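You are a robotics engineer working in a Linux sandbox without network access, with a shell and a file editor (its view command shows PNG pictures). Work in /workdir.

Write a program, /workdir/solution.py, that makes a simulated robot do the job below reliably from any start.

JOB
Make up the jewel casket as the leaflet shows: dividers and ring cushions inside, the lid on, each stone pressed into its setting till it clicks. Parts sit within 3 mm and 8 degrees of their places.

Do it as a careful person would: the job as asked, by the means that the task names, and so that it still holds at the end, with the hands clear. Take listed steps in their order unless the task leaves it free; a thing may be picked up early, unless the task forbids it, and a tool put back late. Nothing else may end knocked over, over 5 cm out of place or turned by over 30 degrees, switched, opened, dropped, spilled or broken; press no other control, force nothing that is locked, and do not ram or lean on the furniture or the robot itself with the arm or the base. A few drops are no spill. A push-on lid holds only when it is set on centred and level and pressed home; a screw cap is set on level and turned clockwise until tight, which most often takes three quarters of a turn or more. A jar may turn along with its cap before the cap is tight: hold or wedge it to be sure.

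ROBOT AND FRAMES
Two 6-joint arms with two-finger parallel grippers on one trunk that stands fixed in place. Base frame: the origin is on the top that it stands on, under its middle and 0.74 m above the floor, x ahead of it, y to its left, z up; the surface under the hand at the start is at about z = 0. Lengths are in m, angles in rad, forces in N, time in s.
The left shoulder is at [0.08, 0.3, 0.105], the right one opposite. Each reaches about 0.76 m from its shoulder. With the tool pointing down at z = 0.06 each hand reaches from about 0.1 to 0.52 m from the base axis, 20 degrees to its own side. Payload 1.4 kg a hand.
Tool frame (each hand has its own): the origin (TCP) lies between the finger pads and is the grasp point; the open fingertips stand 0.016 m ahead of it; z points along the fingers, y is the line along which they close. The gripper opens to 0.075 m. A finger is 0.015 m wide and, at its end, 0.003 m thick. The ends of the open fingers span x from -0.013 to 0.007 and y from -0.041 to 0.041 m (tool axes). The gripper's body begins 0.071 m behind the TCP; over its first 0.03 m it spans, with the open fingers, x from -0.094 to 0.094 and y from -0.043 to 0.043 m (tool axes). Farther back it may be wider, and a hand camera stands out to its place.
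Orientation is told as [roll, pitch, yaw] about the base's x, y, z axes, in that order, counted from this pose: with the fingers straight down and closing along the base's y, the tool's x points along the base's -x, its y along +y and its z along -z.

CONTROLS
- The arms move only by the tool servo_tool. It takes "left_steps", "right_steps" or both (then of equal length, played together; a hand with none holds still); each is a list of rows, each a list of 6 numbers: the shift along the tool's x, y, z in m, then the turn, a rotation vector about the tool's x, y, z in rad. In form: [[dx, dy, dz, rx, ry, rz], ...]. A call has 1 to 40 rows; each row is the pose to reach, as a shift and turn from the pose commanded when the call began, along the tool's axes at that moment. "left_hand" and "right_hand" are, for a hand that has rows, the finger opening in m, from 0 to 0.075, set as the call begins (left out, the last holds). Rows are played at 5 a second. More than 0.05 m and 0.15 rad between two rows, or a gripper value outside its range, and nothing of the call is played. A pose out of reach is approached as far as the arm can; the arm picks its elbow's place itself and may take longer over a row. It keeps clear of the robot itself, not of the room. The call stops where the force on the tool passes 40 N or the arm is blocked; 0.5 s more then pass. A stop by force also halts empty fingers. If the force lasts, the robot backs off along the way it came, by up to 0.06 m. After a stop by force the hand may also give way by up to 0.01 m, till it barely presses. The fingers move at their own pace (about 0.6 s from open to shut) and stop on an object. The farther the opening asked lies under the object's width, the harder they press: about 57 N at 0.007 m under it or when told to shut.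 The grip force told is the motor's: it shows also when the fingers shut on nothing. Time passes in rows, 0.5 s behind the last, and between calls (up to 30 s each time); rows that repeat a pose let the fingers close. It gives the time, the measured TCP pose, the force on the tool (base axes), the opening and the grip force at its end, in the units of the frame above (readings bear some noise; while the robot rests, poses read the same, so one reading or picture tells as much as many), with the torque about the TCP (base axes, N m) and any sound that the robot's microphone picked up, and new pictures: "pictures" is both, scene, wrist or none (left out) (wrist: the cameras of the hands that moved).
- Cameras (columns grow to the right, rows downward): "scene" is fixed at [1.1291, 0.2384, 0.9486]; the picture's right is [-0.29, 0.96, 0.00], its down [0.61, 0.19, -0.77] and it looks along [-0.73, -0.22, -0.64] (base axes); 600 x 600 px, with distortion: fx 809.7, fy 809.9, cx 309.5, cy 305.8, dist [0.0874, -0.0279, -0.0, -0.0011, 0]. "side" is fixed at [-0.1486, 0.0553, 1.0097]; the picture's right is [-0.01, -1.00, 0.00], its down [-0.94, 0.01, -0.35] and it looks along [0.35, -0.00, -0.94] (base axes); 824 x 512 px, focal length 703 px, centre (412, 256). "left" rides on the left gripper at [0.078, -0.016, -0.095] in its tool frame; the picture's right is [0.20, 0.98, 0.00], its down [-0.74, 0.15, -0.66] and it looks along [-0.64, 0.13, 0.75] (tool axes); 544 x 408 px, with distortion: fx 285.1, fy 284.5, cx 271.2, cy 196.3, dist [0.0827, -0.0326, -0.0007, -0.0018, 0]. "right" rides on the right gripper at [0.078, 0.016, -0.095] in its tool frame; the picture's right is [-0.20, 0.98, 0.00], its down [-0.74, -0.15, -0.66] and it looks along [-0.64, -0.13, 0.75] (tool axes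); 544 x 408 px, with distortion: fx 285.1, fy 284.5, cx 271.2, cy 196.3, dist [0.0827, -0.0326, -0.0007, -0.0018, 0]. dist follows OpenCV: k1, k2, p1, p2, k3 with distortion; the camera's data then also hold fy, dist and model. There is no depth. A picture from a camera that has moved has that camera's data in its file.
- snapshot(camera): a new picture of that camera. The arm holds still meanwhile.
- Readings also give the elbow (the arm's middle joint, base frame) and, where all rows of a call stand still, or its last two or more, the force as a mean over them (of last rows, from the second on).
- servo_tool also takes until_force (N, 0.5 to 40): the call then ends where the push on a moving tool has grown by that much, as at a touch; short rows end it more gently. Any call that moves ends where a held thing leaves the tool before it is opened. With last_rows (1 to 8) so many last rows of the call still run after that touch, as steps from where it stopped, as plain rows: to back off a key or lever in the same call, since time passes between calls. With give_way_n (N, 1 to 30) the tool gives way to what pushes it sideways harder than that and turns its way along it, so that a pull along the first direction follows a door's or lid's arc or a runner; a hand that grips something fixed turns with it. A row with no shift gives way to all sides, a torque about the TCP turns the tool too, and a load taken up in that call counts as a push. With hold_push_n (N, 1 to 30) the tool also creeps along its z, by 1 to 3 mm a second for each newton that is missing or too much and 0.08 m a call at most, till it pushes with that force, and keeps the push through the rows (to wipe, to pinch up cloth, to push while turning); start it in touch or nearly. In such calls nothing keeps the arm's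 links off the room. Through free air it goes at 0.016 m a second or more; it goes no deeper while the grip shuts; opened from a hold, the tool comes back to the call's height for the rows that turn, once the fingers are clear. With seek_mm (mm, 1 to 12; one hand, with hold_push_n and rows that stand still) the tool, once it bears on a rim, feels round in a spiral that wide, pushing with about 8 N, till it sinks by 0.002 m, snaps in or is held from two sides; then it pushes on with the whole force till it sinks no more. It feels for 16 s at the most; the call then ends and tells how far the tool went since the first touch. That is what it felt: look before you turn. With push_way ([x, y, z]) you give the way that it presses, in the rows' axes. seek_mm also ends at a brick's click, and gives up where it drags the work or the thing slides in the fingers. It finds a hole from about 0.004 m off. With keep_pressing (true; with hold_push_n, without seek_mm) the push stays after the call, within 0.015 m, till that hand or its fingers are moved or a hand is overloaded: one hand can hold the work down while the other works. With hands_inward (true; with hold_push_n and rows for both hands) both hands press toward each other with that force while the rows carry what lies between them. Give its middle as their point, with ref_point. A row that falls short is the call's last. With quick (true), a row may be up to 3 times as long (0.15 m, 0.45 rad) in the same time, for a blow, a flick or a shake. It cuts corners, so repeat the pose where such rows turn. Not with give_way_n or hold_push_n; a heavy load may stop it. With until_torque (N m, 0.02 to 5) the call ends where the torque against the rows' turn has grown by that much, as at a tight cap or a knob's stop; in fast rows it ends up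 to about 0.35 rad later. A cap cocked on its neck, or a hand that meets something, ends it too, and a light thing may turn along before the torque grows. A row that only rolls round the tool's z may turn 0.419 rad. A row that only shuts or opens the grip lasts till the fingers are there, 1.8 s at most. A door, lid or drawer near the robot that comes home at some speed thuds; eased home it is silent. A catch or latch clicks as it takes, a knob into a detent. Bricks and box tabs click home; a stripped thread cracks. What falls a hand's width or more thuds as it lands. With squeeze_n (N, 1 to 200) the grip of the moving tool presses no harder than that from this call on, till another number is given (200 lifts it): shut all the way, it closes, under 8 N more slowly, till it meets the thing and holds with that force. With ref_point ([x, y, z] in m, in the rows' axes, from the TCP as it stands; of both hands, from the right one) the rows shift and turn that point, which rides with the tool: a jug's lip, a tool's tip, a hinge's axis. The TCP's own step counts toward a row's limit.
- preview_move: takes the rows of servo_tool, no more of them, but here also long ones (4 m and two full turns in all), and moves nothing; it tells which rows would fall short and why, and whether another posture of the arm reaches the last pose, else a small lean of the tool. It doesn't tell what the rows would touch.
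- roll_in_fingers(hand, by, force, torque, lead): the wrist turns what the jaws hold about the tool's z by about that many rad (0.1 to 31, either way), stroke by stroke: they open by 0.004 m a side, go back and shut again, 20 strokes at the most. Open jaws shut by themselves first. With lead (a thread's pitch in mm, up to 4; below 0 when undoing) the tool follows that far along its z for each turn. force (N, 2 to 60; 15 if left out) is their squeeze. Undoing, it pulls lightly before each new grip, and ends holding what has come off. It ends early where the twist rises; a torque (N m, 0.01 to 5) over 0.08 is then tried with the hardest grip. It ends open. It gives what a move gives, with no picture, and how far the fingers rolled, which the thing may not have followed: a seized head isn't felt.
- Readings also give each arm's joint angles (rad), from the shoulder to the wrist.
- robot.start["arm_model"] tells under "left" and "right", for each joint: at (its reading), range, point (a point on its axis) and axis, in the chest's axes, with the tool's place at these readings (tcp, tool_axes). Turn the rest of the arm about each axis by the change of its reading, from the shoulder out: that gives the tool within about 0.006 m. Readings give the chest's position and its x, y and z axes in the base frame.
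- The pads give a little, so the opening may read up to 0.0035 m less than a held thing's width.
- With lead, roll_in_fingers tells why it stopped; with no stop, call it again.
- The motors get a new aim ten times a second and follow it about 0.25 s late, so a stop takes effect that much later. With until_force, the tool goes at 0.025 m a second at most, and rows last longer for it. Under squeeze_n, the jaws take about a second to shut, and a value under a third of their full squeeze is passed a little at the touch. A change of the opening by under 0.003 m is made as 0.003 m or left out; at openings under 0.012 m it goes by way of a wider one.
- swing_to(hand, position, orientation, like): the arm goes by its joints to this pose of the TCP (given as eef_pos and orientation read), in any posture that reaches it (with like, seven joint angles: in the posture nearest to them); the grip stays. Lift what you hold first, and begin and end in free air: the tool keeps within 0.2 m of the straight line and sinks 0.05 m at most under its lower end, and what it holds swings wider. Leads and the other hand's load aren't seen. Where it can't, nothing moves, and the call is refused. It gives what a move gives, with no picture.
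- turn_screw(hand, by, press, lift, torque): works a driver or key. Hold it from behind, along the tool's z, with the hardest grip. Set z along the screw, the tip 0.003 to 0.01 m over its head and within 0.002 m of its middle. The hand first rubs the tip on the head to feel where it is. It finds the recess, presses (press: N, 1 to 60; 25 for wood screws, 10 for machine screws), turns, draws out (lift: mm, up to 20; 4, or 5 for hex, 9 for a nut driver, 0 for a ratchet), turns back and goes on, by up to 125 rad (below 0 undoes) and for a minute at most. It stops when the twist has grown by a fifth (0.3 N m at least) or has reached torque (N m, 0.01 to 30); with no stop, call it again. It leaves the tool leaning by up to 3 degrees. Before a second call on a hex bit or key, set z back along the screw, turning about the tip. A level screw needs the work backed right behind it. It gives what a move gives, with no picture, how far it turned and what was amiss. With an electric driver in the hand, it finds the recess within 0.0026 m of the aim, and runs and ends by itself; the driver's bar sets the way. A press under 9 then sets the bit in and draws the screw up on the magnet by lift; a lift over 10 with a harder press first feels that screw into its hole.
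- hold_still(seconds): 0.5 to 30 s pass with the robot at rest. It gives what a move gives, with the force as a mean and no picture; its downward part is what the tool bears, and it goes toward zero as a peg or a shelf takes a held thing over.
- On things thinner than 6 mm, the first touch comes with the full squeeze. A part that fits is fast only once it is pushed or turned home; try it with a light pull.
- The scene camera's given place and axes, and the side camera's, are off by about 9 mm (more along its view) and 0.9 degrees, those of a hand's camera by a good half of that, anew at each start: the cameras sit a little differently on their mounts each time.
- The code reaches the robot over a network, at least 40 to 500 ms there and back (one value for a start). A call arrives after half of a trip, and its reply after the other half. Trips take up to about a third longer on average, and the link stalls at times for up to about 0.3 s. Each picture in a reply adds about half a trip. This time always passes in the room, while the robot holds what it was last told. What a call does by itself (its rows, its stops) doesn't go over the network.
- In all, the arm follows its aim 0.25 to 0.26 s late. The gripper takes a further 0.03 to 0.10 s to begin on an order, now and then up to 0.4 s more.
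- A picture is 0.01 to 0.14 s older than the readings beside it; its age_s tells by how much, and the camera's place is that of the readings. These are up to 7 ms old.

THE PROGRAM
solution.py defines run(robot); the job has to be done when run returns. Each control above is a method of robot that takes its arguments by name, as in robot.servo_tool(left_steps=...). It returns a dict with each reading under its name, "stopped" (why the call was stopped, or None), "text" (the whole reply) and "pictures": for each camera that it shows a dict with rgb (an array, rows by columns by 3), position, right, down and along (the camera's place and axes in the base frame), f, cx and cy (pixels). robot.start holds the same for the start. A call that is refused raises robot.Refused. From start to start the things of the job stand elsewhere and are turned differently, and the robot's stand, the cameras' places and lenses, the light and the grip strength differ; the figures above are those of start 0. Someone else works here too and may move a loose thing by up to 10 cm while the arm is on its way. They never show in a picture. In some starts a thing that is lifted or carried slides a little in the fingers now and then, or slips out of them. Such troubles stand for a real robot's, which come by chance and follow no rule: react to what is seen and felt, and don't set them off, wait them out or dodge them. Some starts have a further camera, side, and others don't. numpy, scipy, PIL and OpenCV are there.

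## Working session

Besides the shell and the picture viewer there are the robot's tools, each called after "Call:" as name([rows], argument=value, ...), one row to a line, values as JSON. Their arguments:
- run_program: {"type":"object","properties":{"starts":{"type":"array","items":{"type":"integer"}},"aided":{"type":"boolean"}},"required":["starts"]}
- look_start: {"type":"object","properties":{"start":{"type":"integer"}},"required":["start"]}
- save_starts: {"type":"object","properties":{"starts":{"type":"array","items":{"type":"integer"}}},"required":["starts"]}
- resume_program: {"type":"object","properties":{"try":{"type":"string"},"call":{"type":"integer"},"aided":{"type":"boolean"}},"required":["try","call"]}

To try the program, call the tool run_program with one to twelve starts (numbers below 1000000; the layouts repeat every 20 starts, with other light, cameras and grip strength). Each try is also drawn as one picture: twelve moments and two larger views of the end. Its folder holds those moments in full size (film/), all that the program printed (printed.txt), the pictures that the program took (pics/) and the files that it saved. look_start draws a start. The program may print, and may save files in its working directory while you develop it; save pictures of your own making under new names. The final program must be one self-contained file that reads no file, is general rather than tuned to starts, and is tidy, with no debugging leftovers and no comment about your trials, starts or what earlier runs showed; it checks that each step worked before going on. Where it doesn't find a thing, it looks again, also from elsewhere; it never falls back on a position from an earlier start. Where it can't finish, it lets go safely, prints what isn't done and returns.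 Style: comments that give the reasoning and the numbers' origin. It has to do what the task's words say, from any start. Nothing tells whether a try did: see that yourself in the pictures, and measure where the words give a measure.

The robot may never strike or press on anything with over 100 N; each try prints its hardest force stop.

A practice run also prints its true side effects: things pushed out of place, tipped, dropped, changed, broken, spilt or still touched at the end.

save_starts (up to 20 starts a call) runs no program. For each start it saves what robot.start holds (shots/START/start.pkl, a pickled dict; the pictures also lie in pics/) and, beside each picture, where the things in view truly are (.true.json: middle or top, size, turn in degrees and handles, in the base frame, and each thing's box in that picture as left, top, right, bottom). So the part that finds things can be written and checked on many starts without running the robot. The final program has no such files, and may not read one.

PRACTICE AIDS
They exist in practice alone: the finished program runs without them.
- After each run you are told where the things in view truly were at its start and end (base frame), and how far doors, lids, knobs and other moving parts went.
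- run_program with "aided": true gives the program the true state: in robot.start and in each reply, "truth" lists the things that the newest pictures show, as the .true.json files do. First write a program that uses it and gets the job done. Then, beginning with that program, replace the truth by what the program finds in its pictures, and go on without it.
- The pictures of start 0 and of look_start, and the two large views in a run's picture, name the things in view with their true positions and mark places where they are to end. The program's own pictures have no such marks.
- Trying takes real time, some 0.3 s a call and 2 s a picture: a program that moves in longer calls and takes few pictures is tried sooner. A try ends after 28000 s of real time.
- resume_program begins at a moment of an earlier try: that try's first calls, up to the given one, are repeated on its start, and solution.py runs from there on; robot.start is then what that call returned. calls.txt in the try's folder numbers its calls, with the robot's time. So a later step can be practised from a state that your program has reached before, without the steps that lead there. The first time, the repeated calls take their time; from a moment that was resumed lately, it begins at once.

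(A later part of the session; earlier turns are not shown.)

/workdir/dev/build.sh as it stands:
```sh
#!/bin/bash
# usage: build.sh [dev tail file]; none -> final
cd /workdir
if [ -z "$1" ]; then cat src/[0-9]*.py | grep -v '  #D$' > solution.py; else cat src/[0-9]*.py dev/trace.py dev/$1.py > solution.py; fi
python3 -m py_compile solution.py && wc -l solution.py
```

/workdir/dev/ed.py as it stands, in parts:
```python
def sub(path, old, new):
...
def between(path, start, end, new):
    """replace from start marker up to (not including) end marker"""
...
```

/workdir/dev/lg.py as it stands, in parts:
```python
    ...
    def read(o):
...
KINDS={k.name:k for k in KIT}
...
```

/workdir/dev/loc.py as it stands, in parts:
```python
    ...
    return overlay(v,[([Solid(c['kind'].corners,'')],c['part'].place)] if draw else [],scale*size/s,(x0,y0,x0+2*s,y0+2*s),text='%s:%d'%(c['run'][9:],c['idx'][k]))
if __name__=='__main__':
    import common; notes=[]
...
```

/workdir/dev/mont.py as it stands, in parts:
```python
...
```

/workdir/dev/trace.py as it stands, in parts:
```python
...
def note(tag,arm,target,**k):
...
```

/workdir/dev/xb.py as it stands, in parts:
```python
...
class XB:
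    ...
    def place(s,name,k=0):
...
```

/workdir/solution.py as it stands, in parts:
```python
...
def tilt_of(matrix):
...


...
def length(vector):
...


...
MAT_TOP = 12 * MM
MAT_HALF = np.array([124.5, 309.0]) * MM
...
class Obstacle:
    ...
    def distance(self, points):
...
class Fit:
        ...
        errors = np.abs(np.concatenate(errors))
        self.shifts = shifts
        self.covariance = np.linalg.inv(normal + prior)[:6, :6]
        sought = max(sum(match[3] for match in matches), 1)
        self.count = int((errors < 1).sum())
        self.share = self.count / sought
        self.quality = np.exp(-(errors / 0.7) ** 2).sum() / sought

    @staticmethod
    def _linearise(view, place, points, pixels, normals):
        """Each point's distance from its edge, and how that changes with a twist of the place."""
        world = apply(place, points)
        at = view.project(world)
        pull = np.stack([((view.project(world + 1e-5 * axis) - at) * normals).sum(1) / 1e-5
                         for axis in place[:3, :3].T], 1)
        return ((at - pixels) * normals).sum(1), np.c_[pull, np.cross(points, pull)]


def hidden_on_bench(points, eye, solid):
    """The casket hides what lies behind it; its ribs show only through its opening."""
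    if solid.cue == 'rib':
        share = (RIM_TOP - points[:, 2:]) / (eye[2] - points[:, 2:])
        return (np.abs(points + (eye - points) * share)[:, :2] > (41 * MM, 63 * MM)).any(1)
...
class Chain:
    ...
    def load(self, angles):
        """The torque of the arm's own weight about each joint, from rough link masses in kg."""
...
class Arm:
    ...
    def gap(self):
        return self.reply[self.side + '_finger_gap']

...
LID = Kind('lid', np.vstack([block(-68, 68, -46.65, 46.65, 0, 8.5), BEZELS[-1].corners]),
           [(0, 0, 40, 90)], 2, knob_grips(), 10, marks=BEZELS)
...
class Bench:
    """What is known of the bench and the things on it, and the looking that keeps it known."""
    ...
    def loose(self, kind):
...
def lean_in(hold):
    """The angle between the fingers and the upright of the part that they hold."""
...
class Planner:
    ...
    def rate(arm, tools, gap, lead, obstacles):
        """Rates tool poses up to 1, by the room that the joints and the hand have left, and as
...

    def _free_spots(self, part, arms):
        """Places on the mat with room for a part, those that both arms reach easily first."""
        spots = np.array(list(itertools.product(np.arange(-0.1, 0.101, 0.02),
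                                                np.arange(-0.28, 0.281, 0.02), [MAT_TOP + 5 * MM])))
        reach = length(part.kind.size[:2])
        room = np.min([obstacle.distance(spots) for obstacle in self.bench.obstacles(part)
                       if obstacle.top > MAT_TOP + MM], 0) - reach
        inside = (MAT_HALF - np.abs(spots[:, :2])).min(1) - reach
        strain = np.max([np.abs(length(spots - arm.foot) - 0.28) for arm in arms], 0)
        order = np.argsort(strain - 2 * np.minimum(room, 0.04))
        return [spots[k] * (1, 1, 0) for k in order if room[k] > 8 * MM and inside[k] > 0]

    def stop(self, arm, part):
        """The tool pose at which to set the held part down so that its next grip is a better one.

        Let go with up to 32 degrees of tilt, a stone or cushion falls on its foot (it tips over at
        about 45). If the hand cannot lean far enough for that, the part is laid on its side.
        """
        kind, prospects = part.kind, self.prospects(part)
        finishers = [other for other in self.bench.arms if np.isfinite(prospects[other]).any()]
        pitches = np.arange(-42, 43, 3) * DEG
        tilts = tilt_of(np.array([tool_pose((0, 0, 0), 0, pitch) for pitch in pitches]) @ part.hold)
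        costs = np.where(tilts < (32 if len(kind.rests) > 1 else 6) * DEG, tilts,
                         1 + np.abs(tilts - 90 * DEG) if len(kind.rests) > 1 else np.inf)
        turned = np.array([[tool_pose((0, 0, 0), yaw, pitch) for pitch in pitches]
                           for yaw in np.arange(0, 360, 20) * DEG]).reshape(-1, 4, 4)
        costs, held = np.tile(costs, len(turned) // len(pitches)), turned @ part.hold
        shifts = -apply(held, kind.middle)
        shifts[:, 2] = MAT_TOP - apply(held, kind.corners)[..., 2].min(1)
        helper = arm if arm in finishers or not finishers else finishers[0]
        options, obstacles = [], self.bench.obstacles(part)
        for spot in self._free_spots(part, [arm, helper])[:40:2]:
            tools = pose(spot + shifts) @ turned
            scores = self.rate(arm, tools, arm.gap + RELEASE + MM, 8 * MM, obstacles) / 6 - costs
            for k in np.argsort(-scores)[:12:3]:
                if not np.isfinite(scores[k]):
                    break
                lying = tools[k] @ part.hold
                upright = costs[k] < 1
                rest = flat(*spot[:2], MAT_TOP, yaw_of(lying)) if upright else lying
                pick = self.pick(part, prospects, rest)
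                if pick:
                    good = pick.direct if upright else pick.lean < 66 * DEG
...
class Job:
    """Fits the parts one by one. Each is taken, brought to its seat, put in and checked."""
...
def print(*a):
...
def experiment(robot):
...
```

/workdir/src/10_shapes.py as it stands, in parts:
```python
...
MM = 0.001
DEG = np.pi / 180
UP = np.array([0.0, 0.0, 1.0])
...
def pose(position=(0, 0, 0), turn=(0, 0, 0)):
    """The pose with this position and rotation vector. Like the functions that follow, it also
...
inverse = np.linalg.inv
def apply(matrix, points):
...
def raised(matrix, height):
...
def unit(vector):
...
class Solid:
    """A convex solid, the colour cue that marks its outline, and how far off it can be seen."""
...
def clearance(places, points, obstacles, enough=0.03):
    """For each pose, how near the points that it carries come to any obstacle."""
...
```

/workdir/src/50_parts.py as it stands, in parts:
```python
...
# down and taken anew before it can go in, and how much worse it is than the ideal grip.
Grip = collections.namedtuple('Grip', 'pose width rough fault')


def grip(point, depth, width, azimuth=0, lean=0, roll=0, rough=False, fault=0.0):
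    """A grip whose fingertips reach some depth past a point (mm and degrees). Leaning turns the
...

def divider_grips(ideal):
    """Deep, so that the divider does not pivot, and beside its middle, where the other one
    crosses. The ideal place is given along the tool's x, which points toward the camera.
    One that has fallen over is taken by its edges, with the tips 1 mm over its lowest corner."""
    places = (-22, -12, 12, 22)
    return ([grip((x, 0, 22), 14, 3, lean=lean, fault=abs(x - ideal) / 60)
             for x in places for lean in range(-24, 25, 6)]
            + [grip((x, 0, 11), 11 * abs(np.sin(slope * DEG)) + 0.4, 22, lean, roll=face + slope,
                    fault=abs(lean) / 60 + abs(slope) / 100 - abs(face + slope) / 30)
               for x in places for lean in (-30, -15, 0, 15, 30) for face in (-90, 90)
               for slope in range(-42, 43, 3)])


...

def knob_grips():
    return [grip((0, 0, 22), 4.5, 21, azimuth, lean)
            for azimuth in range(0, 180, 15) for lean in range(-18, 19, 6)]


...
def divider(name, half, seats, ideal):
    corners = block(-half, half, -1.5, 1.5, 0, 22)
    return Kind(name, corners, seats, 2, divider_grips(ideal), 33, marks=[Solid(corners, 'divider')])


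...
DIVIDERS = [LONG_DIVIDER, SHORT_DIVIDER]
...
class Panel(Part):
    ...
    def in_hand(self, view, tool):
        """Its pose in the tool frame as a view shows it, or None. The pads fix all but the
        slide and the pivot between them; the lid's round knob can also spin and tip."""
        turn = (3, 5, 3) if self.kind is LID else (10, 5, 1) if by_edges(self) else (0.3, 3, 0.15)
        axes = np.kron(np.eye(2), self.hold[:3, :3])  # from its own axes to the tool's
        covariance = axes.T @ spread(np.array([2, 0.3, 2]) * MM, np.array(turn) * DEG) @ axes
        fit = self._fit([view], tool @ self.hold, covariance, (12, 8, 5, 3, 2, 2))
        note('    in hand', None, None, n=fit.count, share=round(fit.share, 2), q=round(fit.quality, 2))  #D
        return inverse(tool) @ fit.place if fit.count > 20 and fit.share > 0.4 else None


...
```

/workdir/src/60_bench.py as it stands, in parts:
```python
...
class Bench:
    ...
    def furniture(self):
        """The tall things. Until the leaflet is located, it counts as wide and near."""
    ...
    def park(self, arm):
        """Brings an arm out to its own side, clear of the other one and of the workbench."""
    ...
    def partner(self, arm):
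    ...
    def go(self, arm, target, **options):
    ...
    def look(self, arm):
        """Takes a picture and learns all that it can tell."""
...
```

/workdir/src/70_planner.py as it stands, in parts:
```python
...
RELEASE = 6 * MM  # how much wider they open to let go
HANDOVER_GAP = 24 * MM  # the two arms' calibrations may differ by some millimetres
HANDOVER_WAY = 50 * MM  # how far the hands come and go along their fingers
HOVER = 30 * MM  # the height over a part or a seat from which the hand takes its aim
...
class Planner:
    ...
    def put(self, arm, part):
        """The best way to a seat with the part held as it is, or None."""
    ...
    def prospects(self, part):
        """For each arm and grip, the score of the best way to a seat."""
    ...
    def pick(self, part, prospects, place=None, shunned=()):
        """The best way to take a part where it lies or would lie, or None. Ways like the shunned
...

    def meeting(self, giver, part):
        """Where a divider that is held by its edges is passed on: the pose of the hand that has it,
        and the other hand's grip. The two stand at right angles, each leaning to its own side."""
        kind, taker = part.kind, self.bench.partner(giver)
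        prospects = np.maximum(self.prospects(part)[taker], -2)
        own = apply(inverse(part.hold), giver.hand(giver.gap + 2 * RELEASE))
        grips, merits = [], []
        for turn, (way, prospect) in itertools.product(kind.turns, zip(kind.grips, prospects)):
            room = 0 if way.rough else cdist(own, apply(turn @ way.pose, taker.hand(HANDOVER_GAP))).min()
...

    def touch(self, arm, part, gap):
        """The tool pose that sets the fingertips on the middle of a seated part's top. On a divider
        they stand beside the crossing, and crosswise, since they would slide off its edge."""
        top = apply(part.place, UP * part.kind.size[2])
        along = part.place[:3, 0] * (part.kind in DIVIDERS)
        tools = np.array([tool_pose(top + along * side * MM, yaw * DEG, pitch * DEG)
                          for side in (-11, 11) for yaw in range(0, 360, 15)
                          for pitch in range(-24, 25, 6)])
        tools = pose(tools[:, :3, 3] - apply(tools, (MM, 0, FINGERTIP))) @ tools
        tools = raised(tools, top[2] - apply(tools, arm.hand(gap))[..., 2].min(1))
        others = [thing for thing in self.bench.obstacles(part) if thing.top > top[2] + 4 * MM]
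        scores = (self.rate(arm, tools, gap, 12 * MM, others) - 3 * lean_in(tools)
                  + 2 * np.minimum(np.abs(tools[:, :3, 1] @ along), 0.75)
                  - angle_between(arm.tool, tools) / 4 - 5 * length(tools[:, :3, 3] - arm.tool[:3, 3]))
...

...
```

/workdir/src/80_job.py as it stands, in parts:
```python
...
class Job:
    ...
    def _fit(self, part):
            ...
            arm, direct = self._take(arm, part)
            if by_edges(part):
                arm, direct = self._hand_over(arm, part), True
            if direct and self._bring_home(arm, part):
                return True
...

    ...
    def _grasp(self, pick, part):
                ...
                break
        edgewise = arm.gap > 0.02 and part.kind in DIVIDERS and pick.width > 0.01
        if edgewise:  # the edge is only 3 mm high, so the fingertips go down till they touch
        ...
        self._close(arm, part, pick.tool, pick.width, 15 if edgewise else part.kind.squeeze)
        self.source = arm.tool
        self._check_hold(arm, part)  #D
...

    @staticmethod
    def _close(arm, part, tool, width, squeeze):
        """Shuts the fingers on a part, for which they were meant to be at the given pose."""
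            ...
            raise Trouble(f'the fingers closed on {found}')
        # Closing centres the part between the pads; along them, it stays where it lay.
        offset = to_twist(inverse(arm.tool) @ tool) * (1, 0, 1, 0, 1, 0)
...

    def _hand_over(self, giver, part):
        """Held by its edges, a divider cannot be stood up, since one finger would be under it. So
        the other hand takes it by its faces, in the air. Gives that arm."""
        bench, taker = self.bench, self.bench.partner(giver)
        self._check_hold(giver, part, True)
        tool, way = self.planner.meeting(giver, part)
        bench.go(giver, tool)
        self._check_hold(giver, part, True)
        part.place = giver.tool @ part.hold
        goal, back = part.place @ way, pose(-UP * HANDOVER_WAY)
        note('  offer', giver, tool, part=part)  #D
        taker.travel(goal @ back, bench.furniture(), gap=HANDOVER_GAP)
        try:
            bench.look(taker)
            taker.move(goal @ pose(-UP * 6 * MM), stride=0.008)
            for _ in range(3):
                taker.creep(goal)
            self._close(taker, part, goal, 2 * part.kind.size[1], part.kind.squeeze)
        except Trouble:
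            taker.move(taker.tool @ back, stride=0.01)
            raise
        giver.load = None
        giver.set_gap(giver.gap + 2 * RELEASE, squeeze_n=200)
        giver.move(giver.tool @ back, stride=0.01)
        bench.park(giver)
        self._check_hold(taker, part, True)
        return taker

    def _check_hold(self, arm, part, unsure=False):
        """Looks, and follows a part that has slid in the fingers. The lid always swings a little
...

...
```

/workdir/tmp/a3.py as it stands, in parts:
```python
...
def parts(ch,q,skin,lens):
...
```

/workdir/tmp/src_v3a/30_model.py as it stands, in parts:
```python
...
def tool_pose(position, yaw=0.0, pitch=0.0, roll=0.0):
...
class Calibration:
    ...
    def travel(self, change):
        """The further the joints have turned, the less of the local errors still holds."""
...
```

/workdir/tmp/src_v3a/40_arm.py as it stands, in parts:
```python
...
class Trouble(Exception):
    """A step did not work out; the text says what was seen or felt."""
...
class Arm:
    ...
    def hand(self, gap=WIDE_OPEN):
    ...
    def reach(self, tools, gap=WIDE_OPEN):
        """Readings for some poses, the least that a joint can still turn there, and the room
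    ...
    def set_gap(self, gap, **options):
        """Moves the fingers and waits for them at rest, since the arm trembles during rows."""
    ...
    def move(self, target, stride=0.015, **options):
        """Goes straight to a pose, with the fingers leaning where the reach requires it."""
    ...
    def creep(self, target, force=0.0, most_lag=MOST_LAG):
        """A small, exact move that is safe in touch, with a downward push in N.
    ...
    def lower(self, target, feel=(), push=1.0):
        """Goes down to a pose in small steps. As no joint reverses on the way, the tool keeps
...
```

```bash
cd /workdir && cat > tmp/e.py <<'EOF'
import sys; sys.path.insert(0,'dev')
from ed import *
between(50,'def divider_grips(ideal):','def knob_grips','''def divider_grips(half, ideal):
    """Deep, so that the divider does not pivot, and beside its middle, where the other one
    crosses. The ideal place is given along the tool's x, which points toward the camera.

    If it does not stand on its foot, it is taken by its edges or from below, and near an end, with
    the fingers' broad backs outward. That leaves room for the hand that it is passed on to. On a
    floor, the tips can only go as deep as 1 mm over its lowest corner."""
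    grips = [grip((x, 0, 22), 14, 3, lean=lean, fault=abs(x - ideal) / 60)
             for x in (-22, -12, 12, 22) for lean in range(-24, 25, 6)]
    ways = [(180, 0, 1, 3, 0), (-90, 0, 6, 22, 0), (90, 0, 6, 22, 0)] + [
        (side, slope, 11 * abs(np.sin(slope * DEG)) + 0.4, 22, SHALLOW)
        for side in (-90, 90) for slope in range(-42, 43, 3)]
    for x, lean in itertools.product((half - 11, half - 26, 11 - half), range(-30, 31, 15)):
        for side, slope, depth, width, fault in ways:
            way = grip((x, 0, 0), depth, width, 0, lean, slope, True, fault + (half - x) / 200)
            grips.append(way._replace(pose=pose(UP * 11 * MM, (side * DEG, 0, 0)) @ way.pose))
    return grips


def by_edges(part, tool):
    """Whether a part is a divider that lies with its edges toward the pads."""
    return part.kind in DIVIDERS and abs(tool[:3, 1] @ part.place[:3, 2]) > 0.5


''')
sub(50,"Grip = collections.namedtuple('Grip', 'pose width rough fault')\n","Grip = collections.namedtuple('Grip', 'pose width rough fault')\nSHALLOW = 1.5  # the fault of a grip that only catches a millimetre or two of a divider's edges\n")
sub(50,"divider_grips(ideal), 33, marks=[Solid(corners, 'divider')])","divider_grips(half, ideal), 33,\n                marks=[Solid(corners, 'divider')])")
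sub(50,"(10, 5, 1) if by_edges(self) else","(10, 5, 1) if by_edges(self, tool) else")

sub(70,"HANDOVER_GAP = 24 * MM  # the two arms' calibrations may differ by some millimetres\n","HANDOVER_SPARE = 21 * MM  # the two arms' calibrations may differ by some millimetres\n")
between(70,'    def meeting(self, giver, part):','    def touch(self','''    def _second_grips(self, giver, part):
        """The firm grips that a hand leaves room for on the divider in it, and their merits. Those
        that lead to the seat count most; after a rough one, the first hand can take it back."""
        kind, taker = part.kind, self.bench.partner(giver)
        own = apply(inverse(part.hold), giver.hand(giver.gap + 2 * RELEASE))
        ways = zip(kind.grips, self.prospects(part)[taker])
        for (way, prospect), turn in itertools.product(ways, kind.turns):
            if np.isfinite(prospect) or (way.rough and way.fault < SHALLOW):
                way = way._replace(pose=turn @ way.pose)
                room = cdist(own, apply(way.pose, taker.hand(way.width + HANDOVER_SPARE))).min()
                if room > 10 * MM:
                    yield way, max(prospect + 4, 0) - way.fault + min(room / 0.02, 1.2)

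    def meeting(self, giver, part):
        """Where a divider is passed on: the pose of the hand that has it, and the other hand's
        grip. Each hand slants toward the other's side, well over the bench."""
        taker, obstacles = self.bench.partner(giver), self.bench.obstacles()
        across = unit(taker.foot - giver.foot)

        def ease(arm, tools, side):
            scores = np.full(len(tools), -np.inf)
            index = np.flatnonzero((tools[:, :3, 2] @ across * side > 0.3) & (tools[:, 2, 2] < 0))
            if len(index):
                margins, room = np.minimum(*(arm.reach(tools[index] @ pose(-UP * back))[1:]
                                             for back in (0, HANDOVER_WAY)))
                room = np.minimum(room, clearance(tools[index], arm.hand(), obstacles, 0.02))
                scores[index] = np.where((margins > 0.06) & (room > 0.015),
                                         np.minimum(margins / 0.2, 1), -np.inf)
            return scores

        middle, heading = (taker.foot + giver.foot) / 2, np.arctan2(across[1], across[0])
        tools = np.array([pose(middle + (ahead, 0, 0.15), UP * (heading + azimuth * DEG))
                          @ pose(turn=(0, -slant * DEG, 0)) @ tool_pose((0, 0, 0), roll * DEG)
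                          for ahead in (0.16, 0.22) for azimuth in (-25, 0, 25)
                          for slant in (35, 45, 55, 70, 85) for roll in range(0, 360, 20)])
        scores = ease(giver, tools, 1)
        hanging = apply(tools @ part.hold, part.kind.corners)[..., 2].min(1) < 0.09
        usable = np.flatnonzero(np.isfinite(scores) & ~hanging)
        best = 0, None, None
        for way, merit in sorted(self._second_grips(giver, part), key=lambda entry: -entry[1]):
            if len(usable) and merit + 4 > best[0]:
                totals = scores[usable] + ease(taker, tools[usable] @ part.hold @ way.pose, -1)
                if totals.max() + merit + 2 > best[0]:
                    best = totals.max() + merit + 2, tools[usable[totals.argmax()]], way
        if best[1] is None:
            raise Trouble('the hands find no place to meet')
        note('  meet', None, None, usable=len(usable), score=round(best[0] - 2, 2), width=best[2].width * 1e3, rough=best[2].rough)  #D
        return best[1:]

''')

sub(80,'''            if by_edges(part):
                arm, direct = self._hand_over(arm, part), True
''','''            for _ in range(3 if part.kind in DIVIDERS else 0):
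                if self.planner.put(arm, part) is None:
                    arm, direct = self._hand_over(arm, part), True
''')
between(80,"        edgewise = arm.gap > 0.02","        self.source = arm.tool",'''        if by_edges(part, pick.tool):  # they are only 3 mm high, so the tips go down till they touch
            left = arm.lower(raised(pick.tool, -1.5 * MM))
        if left > MM:
            arm.ease()
        self._close(arm, part, pick.tool, pick.width)
''')
between(80,"    def _close(arm, part, tool, width, squeeze):","        # Closing centres",'''    def _close(arm, part, tool, width):
        """Shuts the fingers on a part, for which they were meant to be at the given pose. A hard
        squeeze on a divider's edges would tip it up between the pads."""
        opening = arm.gap
        arm.set_gap(0, squeeze_n=15 if by_edges(part, tool) else part.kind.squeeze)
        note('  closed', arm, tool, gap=round(arm.gap * 1e3, 1), width=width * 1e3)  #D
        if not 0.3 * width < arm.gap < width + 3 * MM:
            found = arm.gap
            arm.set_gap(opening, squeeze_n=200)
            raise Trouble(f'the fingers closed to {found / MM:.0f} mm instead of {width / MM:.0f}')
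''')
between(80,"    def _hand_over(self, giver, part):","    def _check_hold",'''    def _hand_over(self, giver, part):
        """A divider stands poorly outside its clips, and cannot be stood up at all while it is held
        by its edges. So it gets its next grip in the air, from the other arm. Gives that arm."""
        bench, taker = self.bench, self.bench.partner(giver)
        self._check_hold(giver, part, True)
        tool, way = self.planner.meeting(giver, part)
        bench.go(giver, tool)
        self._check_hold(giver, part, True)
        part.place = giver.tool @ part.hold
        goal, back = part.place @ way.pose, pose(-UP * HANDOVER_WAY)
        note('  offer', giver, tool, part=part)  #D
        try:
            taker.travel(goal @ back, bench.furniture(), gap=way.width + HANDOVER_SPARE)
            bench.look(taker)
            taker.move(goal @ pose(-UP * 6 * MM), stride=0.008)
            for _ in range(3):
                taker.creep(goal)
            self._close(taker, part, goal, way.width)
        except Trouble:
            taker.move(taker.tool @ back, stride=0.01)
            raise
        giver.load = None
        giver.set_gap(giver.gap + 2 * RELEASE, squeeze_n=200)
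        giver.move(giver.tool @ back, stride=0.01)
        bench.park(giver)
        self._check_hold(taker, part, True)
        return taker

''')
EOF
python3 tmp/e.py; grep -n "def clearance" -A16 src/10_shapes.py; grep -n "HAND_BODY\b" -A4 src/10_shapes.py | head -20; grep -n "def tool_pose" -A8 src/10_shapes.py
```

```text
259:def clearance(places, points, obstacles, enough=0.03):
260-    """For each pose, how near the points that it carries come to any obstacle."""
261-    places = np.reshape(places, (-1, 4, 4))
262-    room = np.full(len(places), enough)
263-    # Taken in small clusters, most points are ruled out by the distance of their middle.
264-    cells = np.unique(np.floor(points / 0.045), axis=0, return_inverse=True)[1].ravel()
265-    clusters = [points[cells == cell] for cell in range(cells.max() + 1)]
266-    middles = apply(places, [cluster.mean(0) for cluster in clusters])
267-    radii = np.array([length(cluster - cluster.mean(0)).max() for cluster in clusters])
268-    for obstacle in obstacles:
269-        near = obstacle.distance(middles) - radii < room[:, None]
270-        for k in np.flatnonzero(near.any(0)):
271-            close = near[:, k]
272-            distance = obstacle.distance(apply(places[close], clusters[k])).min(1)
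273-            room[close] = np.minimum(room[close], distance)
274-    return room
178:HAND_BODY = np.array(  # the gripper's body, the heels of its fingers, and the wrist behind it
179-    list(itertools.product(np.linspace(-94, 12, 8), np.linspace(-43, 43, 7), (-71, -105)))
180-    + list(itertools.product([-94], np.linspace(-43, 43, 7), [-58]))
181-    + list(itertools.product(np.linspace(-90, 0, 4), (-45, 0, 45), (-140, -180, -220)))) * MM
182-HAND_CAMERA = np.array(  # its housing and stalk, as counted from the lens
--
207:    return np.vstack([finger, finger * (1, -1, 1), HAND_BODY])
208-
209-
210-class Obstacle:
211-    """An upright prism with half sizes (a, b) between two heights; round if b is None."""
```

```bash
cd /workdir && cat > tmp/e.py <<'EOF'
import sys; sys.path.insert(0,'dev')
from ed import *
between(70,"    def _free_spots(self, part, arms):","    def stop(self",'''    @staticmethod
    def _free_spots(part, arms, things):
        """Places on the mat with room for a part, those that the arms reach easily first. A divider
        needs room to fall over; which way its length then fits is tried later."""
        spots = np.array(list(itertools.product(np.arange(-0.1, 0.101, 0.02),
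                                                np.arange(-0.28, 0.281, 0.02), [MAT_TOP + 5 * MM])))
        reach = part.kind.size[2] if part.kind in DIVIDERS else length(part.kind.size[:2])
        room = np.min([thing.distance(spots) for thing in things], 0) - reach
        inside = (MAT_HALF - np.abs(spots[:, :2])).min(1) - reach
        strain = np.max([np.abs(length(spots - arm.foot) - 0.28) for arm in arms], 0)
        order = np.argsort(strain - 2 * np.minimum(room, 0.04))
        return [spots[k] * (1, 1, 0) for k in order if room[k] > 8 * MM and inside[k] > 0]

''')
sub(70,'''        tilts = tilt_of(np.array([tool_pose((0, 0, 0), 0, pitch) for pitch in pitches]) @ part.hold)
''','''        held = np.array([tool_pose((0, 0, 0), 0, pitch) for pitch in pitches]) @ part.hold
        tilts = np.abs(held[:, 2, 0]) if kind in DIVIDERS else tilt_of(held)
''')
sub(70,'''about 45). If the hand cannot lean far enough for that, the part is laid on its side.
''','''about 45). If the hand cannot lean far enough for that, the part is laid on its side.
        A divider only has to be level along its length.
''')
sub(70,'''        for spot in self._free_spots(part, [arm, helper])[:40:2]:
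            tools = pose(spot + shifts) @ turned
            scores = self.rate(arm, tools, arm.gap + RELEASE + MM, 8 * MM, obstacles) / 6 - costs
''','''        things = [thing for thing in obstacles if thing.top > MAT_TOP + MM]
        spine = kind.middle + np.outer(np.linspace(-1, 1, 9), (kind.size[0], 0, 0))
        for spot in self._free_spots(part, [arm, helper], things)[:40:2]:
            tools = pose(spot + shifts) @ turned
            scores = self.rate(arm, tools, arm.gap + RELEASE + MM, 8 * MM, obstacles) / 6 - costs
            if kind in DIVIDERS:
                scores[clearance(tools @ part.hold, spine, things) < kind.size[2]] = -np.inf
''')
EOF
python3 tmp/e.py && bash dev/build.sh x12 && cat > tmp/r2.py <<'EOF'
# replay 056 up to a call with the OLD code, then move the state into NEW classes for planning tests
import sys,pickle,types,time; sys.path.insert(0,'dev')
import cv2,numpy as np
class Stop(BaseException): pass
run,until=sys.argv[1],int(sys.argv[2])
L,V,O=pickle.load(open(f'runs/{run}/log.pkl','rb'))
m=types.ModuleType('sol'); exec(compile(open(f'runs/{run}/solution.py').read(),'sol','exec'),m.__dict__)
def dec(o):
    o=dict(o); o['pictures']={h:dict(p,rgb=cv2.imdecode(p['rgb'],1)) if 'rgb' in p else p for h,p in (o.get('pictures') or {}).items()}; return o
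J=[]
class Rb:
    class Refused(Exception): pass
    start=dec(L[0][2]); i=0
    def __getattr__(s,n):
        def f(**k):
            if Rb.i>=until: raise Stop
            Rb.i+=1
            assert L[Rb.i][0]==n,(Rb.i,n)
            return dec(L[Rb.i][2])
        return f
m.note=lambda *a,**k:None; m.print=lambda *a:None; m.Bench.look=m._look
init=m.Job.__init__
def keep(s,r): init(s,r); J.append(s)
m.Job.__init__=keep
try: m.experiment(Rb())
except Stop: pass
b=J[0].bench
st=dict(start=L[0][2],arms=[dict(cal={k:v for k,v in a.calibration.__dict__.items() if k!='chain'},angles=a.angles,mount=a.mount,reply={k:v for k,v in a.reply.items() if k!='pictures'}) for a in b.arms],casket=b.casket,leaflet=b.leaflet,parts=[(p.kind.name,p.place,p.hold,p.seat) for p in b.parts])
pickle.dump(st,open('tmp/state.pkl','wb'))
EOF
python3 tmp/r2.py 056_start272 60 && cat > tmp/r3.py <<'EOF'
import sys,time; sys.path.insert(0,'dev')
from lg import *
import common
st=pickle.load(open('tmp/state.pkl','rb'))
def dec(o):
    o=dict(o); o['pictures']={h:dict(p,rgb=cv2.imdecode(p['rgb'],1)) if 'rgb' in p else p for h,p in (o.get('pictures') or {}).items()}; return o
class Rb: start=dec(st['start'])
job=Job(Rb()); b=job.bench; P=job.planner
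for a,s in zip(b.arms,st['arms']):
    a.calibration.__dict__.update(s['cal']); a.angles=s['angles']; a.mount=s['mount']; a.reply=s['reply']; a.placed=True
b.casket=st['casket']; b.leaflet=st['leaflet']
for n,pl,h,se in st['parts']:
    p=(Panel if KINDS[n] in DIVIDERS+[LID] else Lump)(KINDS[n],pl); p.seat=se; b.parts.append(p)
if __name__=='__main__':
  rng=np.random.default_rng(0)
  for kind in DIVIDERS:
    part=b.loose(kind)[0]
    for trial in range(10):
        k=rng.choice([i for i,g in enumerate(kind.grips) if (g.rough and abs(g.pose[2,2])<.5 or trial>5) and (trial<=5 or g.width<.01)]); way=kind.grips[k]
        arm=b.arms[rng.integers(2)]; part.hold=inverse(way.pose); arm.reply[arm.side+'_finger_gap']=way.width
        s='%s %s x%.0f w%.0f lean%.0f:'%(kind.name,arm.side,way.pose[0,3]*1e3,way.width*1e3,lean_in(part.hold)/DEG)
        t=time.time(); s+=' stop=%s(%.1fs)'%(P.stop(arm,part) is not None,time.time()-t) if trial%5==0 else ''
        for n in range(4):
            if P.put(arm,part): s+=' PUT'; break
            t=time.time()
            try: tool,w=P.meeting(arm,part)
            except Trouble as e: s+=' '+str(e); break
            goal=tool@part.hold@w.pose
            s+=' ->[x%.0f w%.0f lean%.0f slants %.0f/%.0f %.1fs]'%(w.pose[0,3]*1e3,w.width*1e3,lean_in(inverse(w.pose))/DEG,np.arccos(-tool[2,2])/DEG,np.arccos(-goal[2,2])/DEG,time.time()-t)
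            arm=b.partner(arm); part.hold=inverse(w.pose); arm.reply[arm.side+'_finger_gap']=w.width
        print(s)
    part.hold=None
EOF
python3 tmp/r3.py
```

```text
2913 solution.py
long divider left x-52 w22 lean90: stop=True(0.3s) ->[x22 w3 lean6 slants 35/66 0.5s] PUT
long divider right x38 w22 lean81: ->[x-22 w3 lean12 slants 35/46 0.3s] PUT
long divider right x58 w22 lean72: ->[x12 w3 lean0 slants 45/28 0.4s] PUT
long divider right x50 w22 lean111: ->[x12 w3 lean0 slants 45/67 0.4s] PUT
long divider left x52 w22 lean75: ->[x12 w3 lean0 slants 35/41 0.3s] PUT
long divider left x45 w22 lean90: stop=True(0.3s) ->[x12 w3 lean0 slants 35/56 0.3s] PUT
long divider left x12 w3 lean18: ->[x-52 w22 lean90 slants 35/56 0.3s] ->[x-12 w3 lean0 slants 35/56 0.3s] PUT
long divider left x-49 w3 lean165: ->[x12 w3 lean6 slants 85/75 0.3s] PUT
long divider left x22 w3 lean6: PUT
long divider left x22 w3 lean18: PUT
short divider left x36 w22 lean108: stop=True(0.2s) ->[x-12 w3 lean6 slants 70/35 0.3s] PUT
short divider right x-34 w22 lean120: ->[x22 w3 lean6 slants 55/70 0.4s] PUT
short divider left x11 w22 lean111: ->[x-22 w3 lean12 slants 45/74 0.3s] PUT
short divider right x19 w22 lean87: ->[x-12 w3 lean6 slants 35/52 0.4s] PUT
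short divider left x-33 w22 lean69: ->[x12 w3 lean0 slants 35/35 0.3s] PUT
short divider right x-30 w22 lean84: stop=True(0.4s) ->[x12 w3 lean6 slants 35/82 0.4s] PUT
short divider left x-22 w3 lean0: PUT
short divider left x-22 w3 lean18: PUT
short divider right x-22 w3 lean0: PUT
short divider right x12 w3 lean12: ->[x-30 w22 lean90 slants 35/56 0.5s] ->[x12 w3 lean6 slants 35/55 0.4s] PUT
```

```bash
cd /workdir && sed 's/^if __name__==.__main__.:/b.casket=pose((0,-.2,0)); b.parts=[p for p in b.parts if p.kind in DIVIDERS]\nif 1:/' tmp/r3.py > tmp/r4.py && python3 tmp/r4.py
```

```text
Traceback (most recent call last):
  File "/workdir/tmp/r4.py", line 23, in <module>
    t=time.time(); s+=' stop=%s(%.1fs)'%(P.stop(arm,part) is not None,time.time()-t) if trial%5==0 else ''
                                         ~~~~~~^^^^^^^^^^
  File "/workdir/src/70_planner.py", line 183, in stop
    pick = self.pick(part, prospects, rest)
  File "/workdir/src/70_planner.py", line 121, in pick
    return self._best_allowed(picks)
           ~~~~~~~~~~~~~~~~~~^^^^^^^
  File "/workdir/src/70_planner.py", line 130, in _best_allowed
    room = pick.arm.room_at(pick.tool, pick.gap)
  File "/workdir/src/40_arm.py", line 114, in room_at
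    text = self.robot.preview_move(**{self.side + '_steps': rows.tolist()})['text']
           ^^^^^^^^^^^^^^^^^^^^^^^
AttributeError: 'Rb' object has no attribute 'preview_move'
```

Call:
run_program(starts=[272,273,287], aided=true)

```text
start 272: the program ran to its end; ended at 610 s after 502 calls; force stops 0; side effects: none; picture: runs/057_start272/film.png
truly, at the start (base frame, m): long divider middle [0.23, 0.202, 0.023], turned -90.0 degrees; short divider middle [0.325, 0.137, 0.023], turned 0.0 degrees; short divider middle [0.325, 0.192, 0.023], turned 0.0 degrees; ring cushion middle [0.411, 0.336, 0.016], turned 56.0 degrees; ring cushion middle [0.302, 0.284, 0.022], turned -46.0 degrees; casket lid middle [0.377, -0.173, 0.027], turned -90.0 degrees; round turquoise stone middle [0.144, -0.224, 0.007], turned -4.0 degrees; round turquoise stone middle [0.158, -0.141, 0.007], turned -16.0 degrees; round turquoise stone middle [0.379, -0.285, 0.019], turned -91.0 degrees; round turquoise stone middle [0.309, -0.096, 0.019], turned 104.0 degrees; oval carnelian stone middle [0.16, -0.003, 0.007], turned -66.0 degrees; oval carnelian stone middle [0.39, -0.318, 0.012], turned 93.0 degrees; square lapis stone middle [0.217, -0.336, 0.007], turned -176.0 degrees; square lapis stone middle [0.308, -0.189, 0.019], turned 41.0 degrees; round amethyst stone middle [0.285, -0.334, 0.007], turned 90.0 degrees; casket body middle [0.315, 0.002, 0.029], turned -90.0 degrees
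truly, at the end (base frame, m): long divider middle [0.315, 0.002, 0.027], turned -90.0 degrees; short divider middle [0.315, -0.02, 0.027], turned -180.0 degrees; short divider middle [0.314, 0.024, 0.027], turned 0.0 degrees; ring cushion middle [0.411, 0.336, 0.016], turned 56.0 degrees; ring cushion middle [0.302, 0.284, 0.022], turned -46.0 degrees; casket lid middle [0.377, -0.173, 0.027], turned -90.0 degrees; round turquoise stone middle [0.144, -0.224, 0.007], turned -4.0 degrees; round turquoise stone middle [0.158, -0.141, 0.007], turned -16.0 degrees; round turquoise stone middle [0.379, -0.285, 0.019], turned -91.0 degrees; round turquoise stone middle [0.309, -0.096, 0.019], turned 104.0 degrees; oval carnelian stone middle [0.16, -0.003, 0.007], turned -66.0 degrees; oval carnelian stone middle [0.39, -0.318, 0.012], turned 94.0 degrees; square lapis stone middle [0.217, -0.336, 0.007], turned -176.0 degrees; square lapis stone middle [0.308, -0.189, 0.019], turned 41.0 degrees; round amethyst stone middle [0.285, -0.334, 0.007], turned 90.0 degrees; casket body middle [0.315, 0.002, 0.029], turned -90.0 degrees
63 drop long divider [ -9.0  58.0 132.0]
207 drop short divider [ 24.0 135.0  69.0]
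350 drop short divider [14.0 23.0 97.0]
369 short divider: the fingers cannot get at its top
calls 503 pics 58 cpu 50

start 273: the program ran to its end; ended at 429 s after 326 calls; force stops 0; side effects: none; picture: runs/057_start273/film.png
truly, at the start (base frame, m): long divider middle [0.23, 0.252, 0.023], turned -90.0 degrees; short divider middle [0.325, 0.187, 0.023], turned 0.0 degrees; short divider middle [0.325, 0.242, 0.023], turned 0.0 degrees; ring cushion middle [0.274, 0.321, 0.022], turned 21.0 degrees; ring cushion middle [0.434, 0.353, 0.022], turned 13.0 degrees; casket lid middle [0.386, -0.123, 0.027], turned -114.0 degrees; round turquoise stone middle [0.234, -0.008, 0.019], turned -166.0 degrees; round turquoise stone middle [0.163, 0.073, 0.007], turned 8.0 degrees; round turquoise stone middle [0.393, -0.247, 0.019], turned 21.0 degrees; round turquoise stone middle [0.296, -0.254, 0.019], turned -147.0 degrees; oval carnelian stone middle [0.229, 0.104, 0.019], turned -178.0 degrees; oval carnelian stone middle [0.269, -0.071, 0.019], turned -13.0 degrees; square lapis stone middle [0.429, -0.279, 0.007], turned -178.0 degrees; square lapis stone middle [0.269, -0.169, 0.019], turned -163.0 degrees; round amethyst stone middle [0.201, -0.275, 0.007], turned 130.0 degrees; casket body middle [0.315, 0.052, 0.029], turned -90.0 degrees
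truly, at the end (base frame, m): long divider middle [0.315, 0.052, 0.027], turned 90.0 degrees; short divider middle [0.314, 0.03, 0.027], turned 0.0 degrees; short divider middle [0.314, 0.074, 0.027], turned 0.0 degrees; ring cushion middle [0.274, 0.321, 0.022], turned 21.0 degrees; ring cushion middle [0.434, 0.353, 0.022], turned 13.0 degrees; casket lid middle [0.386, -0.123, 0.027], turned -113.0 degrees; round turquoise stone middle [0.234, -0.008, 0.019], turned -166.0 degrees; round turquoise stone middle [0.163, 0.073, 0.007], turned 8.0 degrees; round turquoise stone middle [0.393, -0.247, 0.019], turned 22.0 degrees; round turquoise stone middle [0.296, -0.254, 0.019], turned -147.0 degrees; oval carnelian stone middle [0.229, 0.104, 0.019], turned -178.0 degrees; oval carnelian stone middle [0.269, -0.071, 0.019], turned -13.0 degrees; square lapis stone middle [0.429, -0.279, 0.007], turned -178.0 degrees; square lapis stone middle [0.269, -0.169, 0.019], turned -163.0 degrees; round amethyst stone middle [0.201, -0.275, 0.007], turned 130.0 degrees; casket body middle [0.315, 0.052, 0.029], turned -90.0 degrees
65 drop long divider [-86.0 213.0  68.0]
188 drop short divider [ 21.0 135.0  99.0]
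300 drop short divider [11.0 22.0 97.0]
calls 327 pics 45 cpu 42

start 287: the program ran to its end; ended at 1112 s after 741 calls; force stops 0; side effects: none; picture: runs/057_start287/film.png
truly, at the start (base frame, m): long divider middle [0.23, 0.002, 0.023], turned -90.0 degrees; short divider middle [0.325, -0.063, 0.023], turned 0.0 degrees; short divider middle [0.325, -0.008, 0.023], turned 0.0 degrees; ring cushion middle [0.176, 0.091, 0.018], turned 71.0 degrees; ring cushion middle [0.415, 0.139, 0.014], turned 151.0 degrees; casket lid middle [0.331, -0.373, 0.027], turned -135.0 degrees; round turquoise stone middle [0.197, -0.424, 0.019], turned -22.0 degrees; round turquoise stone middle [0.218, -0.202, 0.019], turned -174.0 degrees; round turquoise stone middle [0.373, -0.48, 0.019], turned -130.0 degrees; round turquoise stone middle [0.365, -0.544, 0.007], turned -2.0 degrees; oval carnelian stone middle [0.165, -0.197, 0.007], turned -100.0 degrees; oval carnelian stone middle [0.437, -0.533, 0.007], turned 90.0 degrees; square lapis stone middle [0.369, -0.032, 0.019], turned 96.0 degrees; square lapis stone middle [0.265, -0.526, 0.007], turned 50.0 degrees; round amethyst stone middle [0.336, -0.48, 0.019], turned -113.0 degrees; soldering board middle [0.565, 0.59, 0.167], turned -88.0 degrees
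truly, at the end (base frame, m): long divider middle [0.315, -0.197, 0.027], turned -90.0 degrees; short divider middle [0.315, -0.22, 0.027], turned -180.0 degrees; short divider middle [0.316, -0.175, 0.027], turned 0.0 degrees; ring cushion middle [0.176, 0.091, 0.018], turned 72.0 degrees; ring cushion middle [0.414, 0.137, 0.01], turned 152.0 degrees; casket lid middle [0.331, -0.373, 0.027], turned -135.0 degrees; round turquoise stone middle [0.197, -0.424, 0.019], turned -21.0 degrees; round turquoise stone middle [0.218, -0.202, 0.019], turned -174.0 degrees; round turquoise stone middle [0.373, -0.48, 0.019], turned -130.0 degrees; round turquoise stone middle [0.365, -0.544, 0.007], turned -2.0 degrees; oval carnelian stone middle [0.165, -0.197, 0.007], turned -100.0 degrees; oval carnelian stone middle [0.437, -0.533, 0.007], turned 90.0 degrees; square lapis stone middle [0.369, -0.031, 0.019], turned 93.0 degrees; square lapis stone middle [0.265, -0.526, 0.007], turned 50.0 degrees; round amethyst stone middle [0.336, -0.48, 0.019], turned -113.0 degrees; casket body middle [0.315, -0.197, 0.029], turned -90.0 degrees
64 drop long divider [  0.0  14.0 117.0]
79 long divider: it is not to be felt in its seat
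128 long divider: no sure grip was found
172 long divider: the fingers came down on something
218 long divider: the fingers came down on something
272 long divider: the fingers came down on something
425 drop short divider [ 23.0 134.0  68.0]
566 drop short divider [ 11.0  23.0 107.0]
585 short divider: the fingers cannot get at its top
calls 742 pics 104 cpu 134
```

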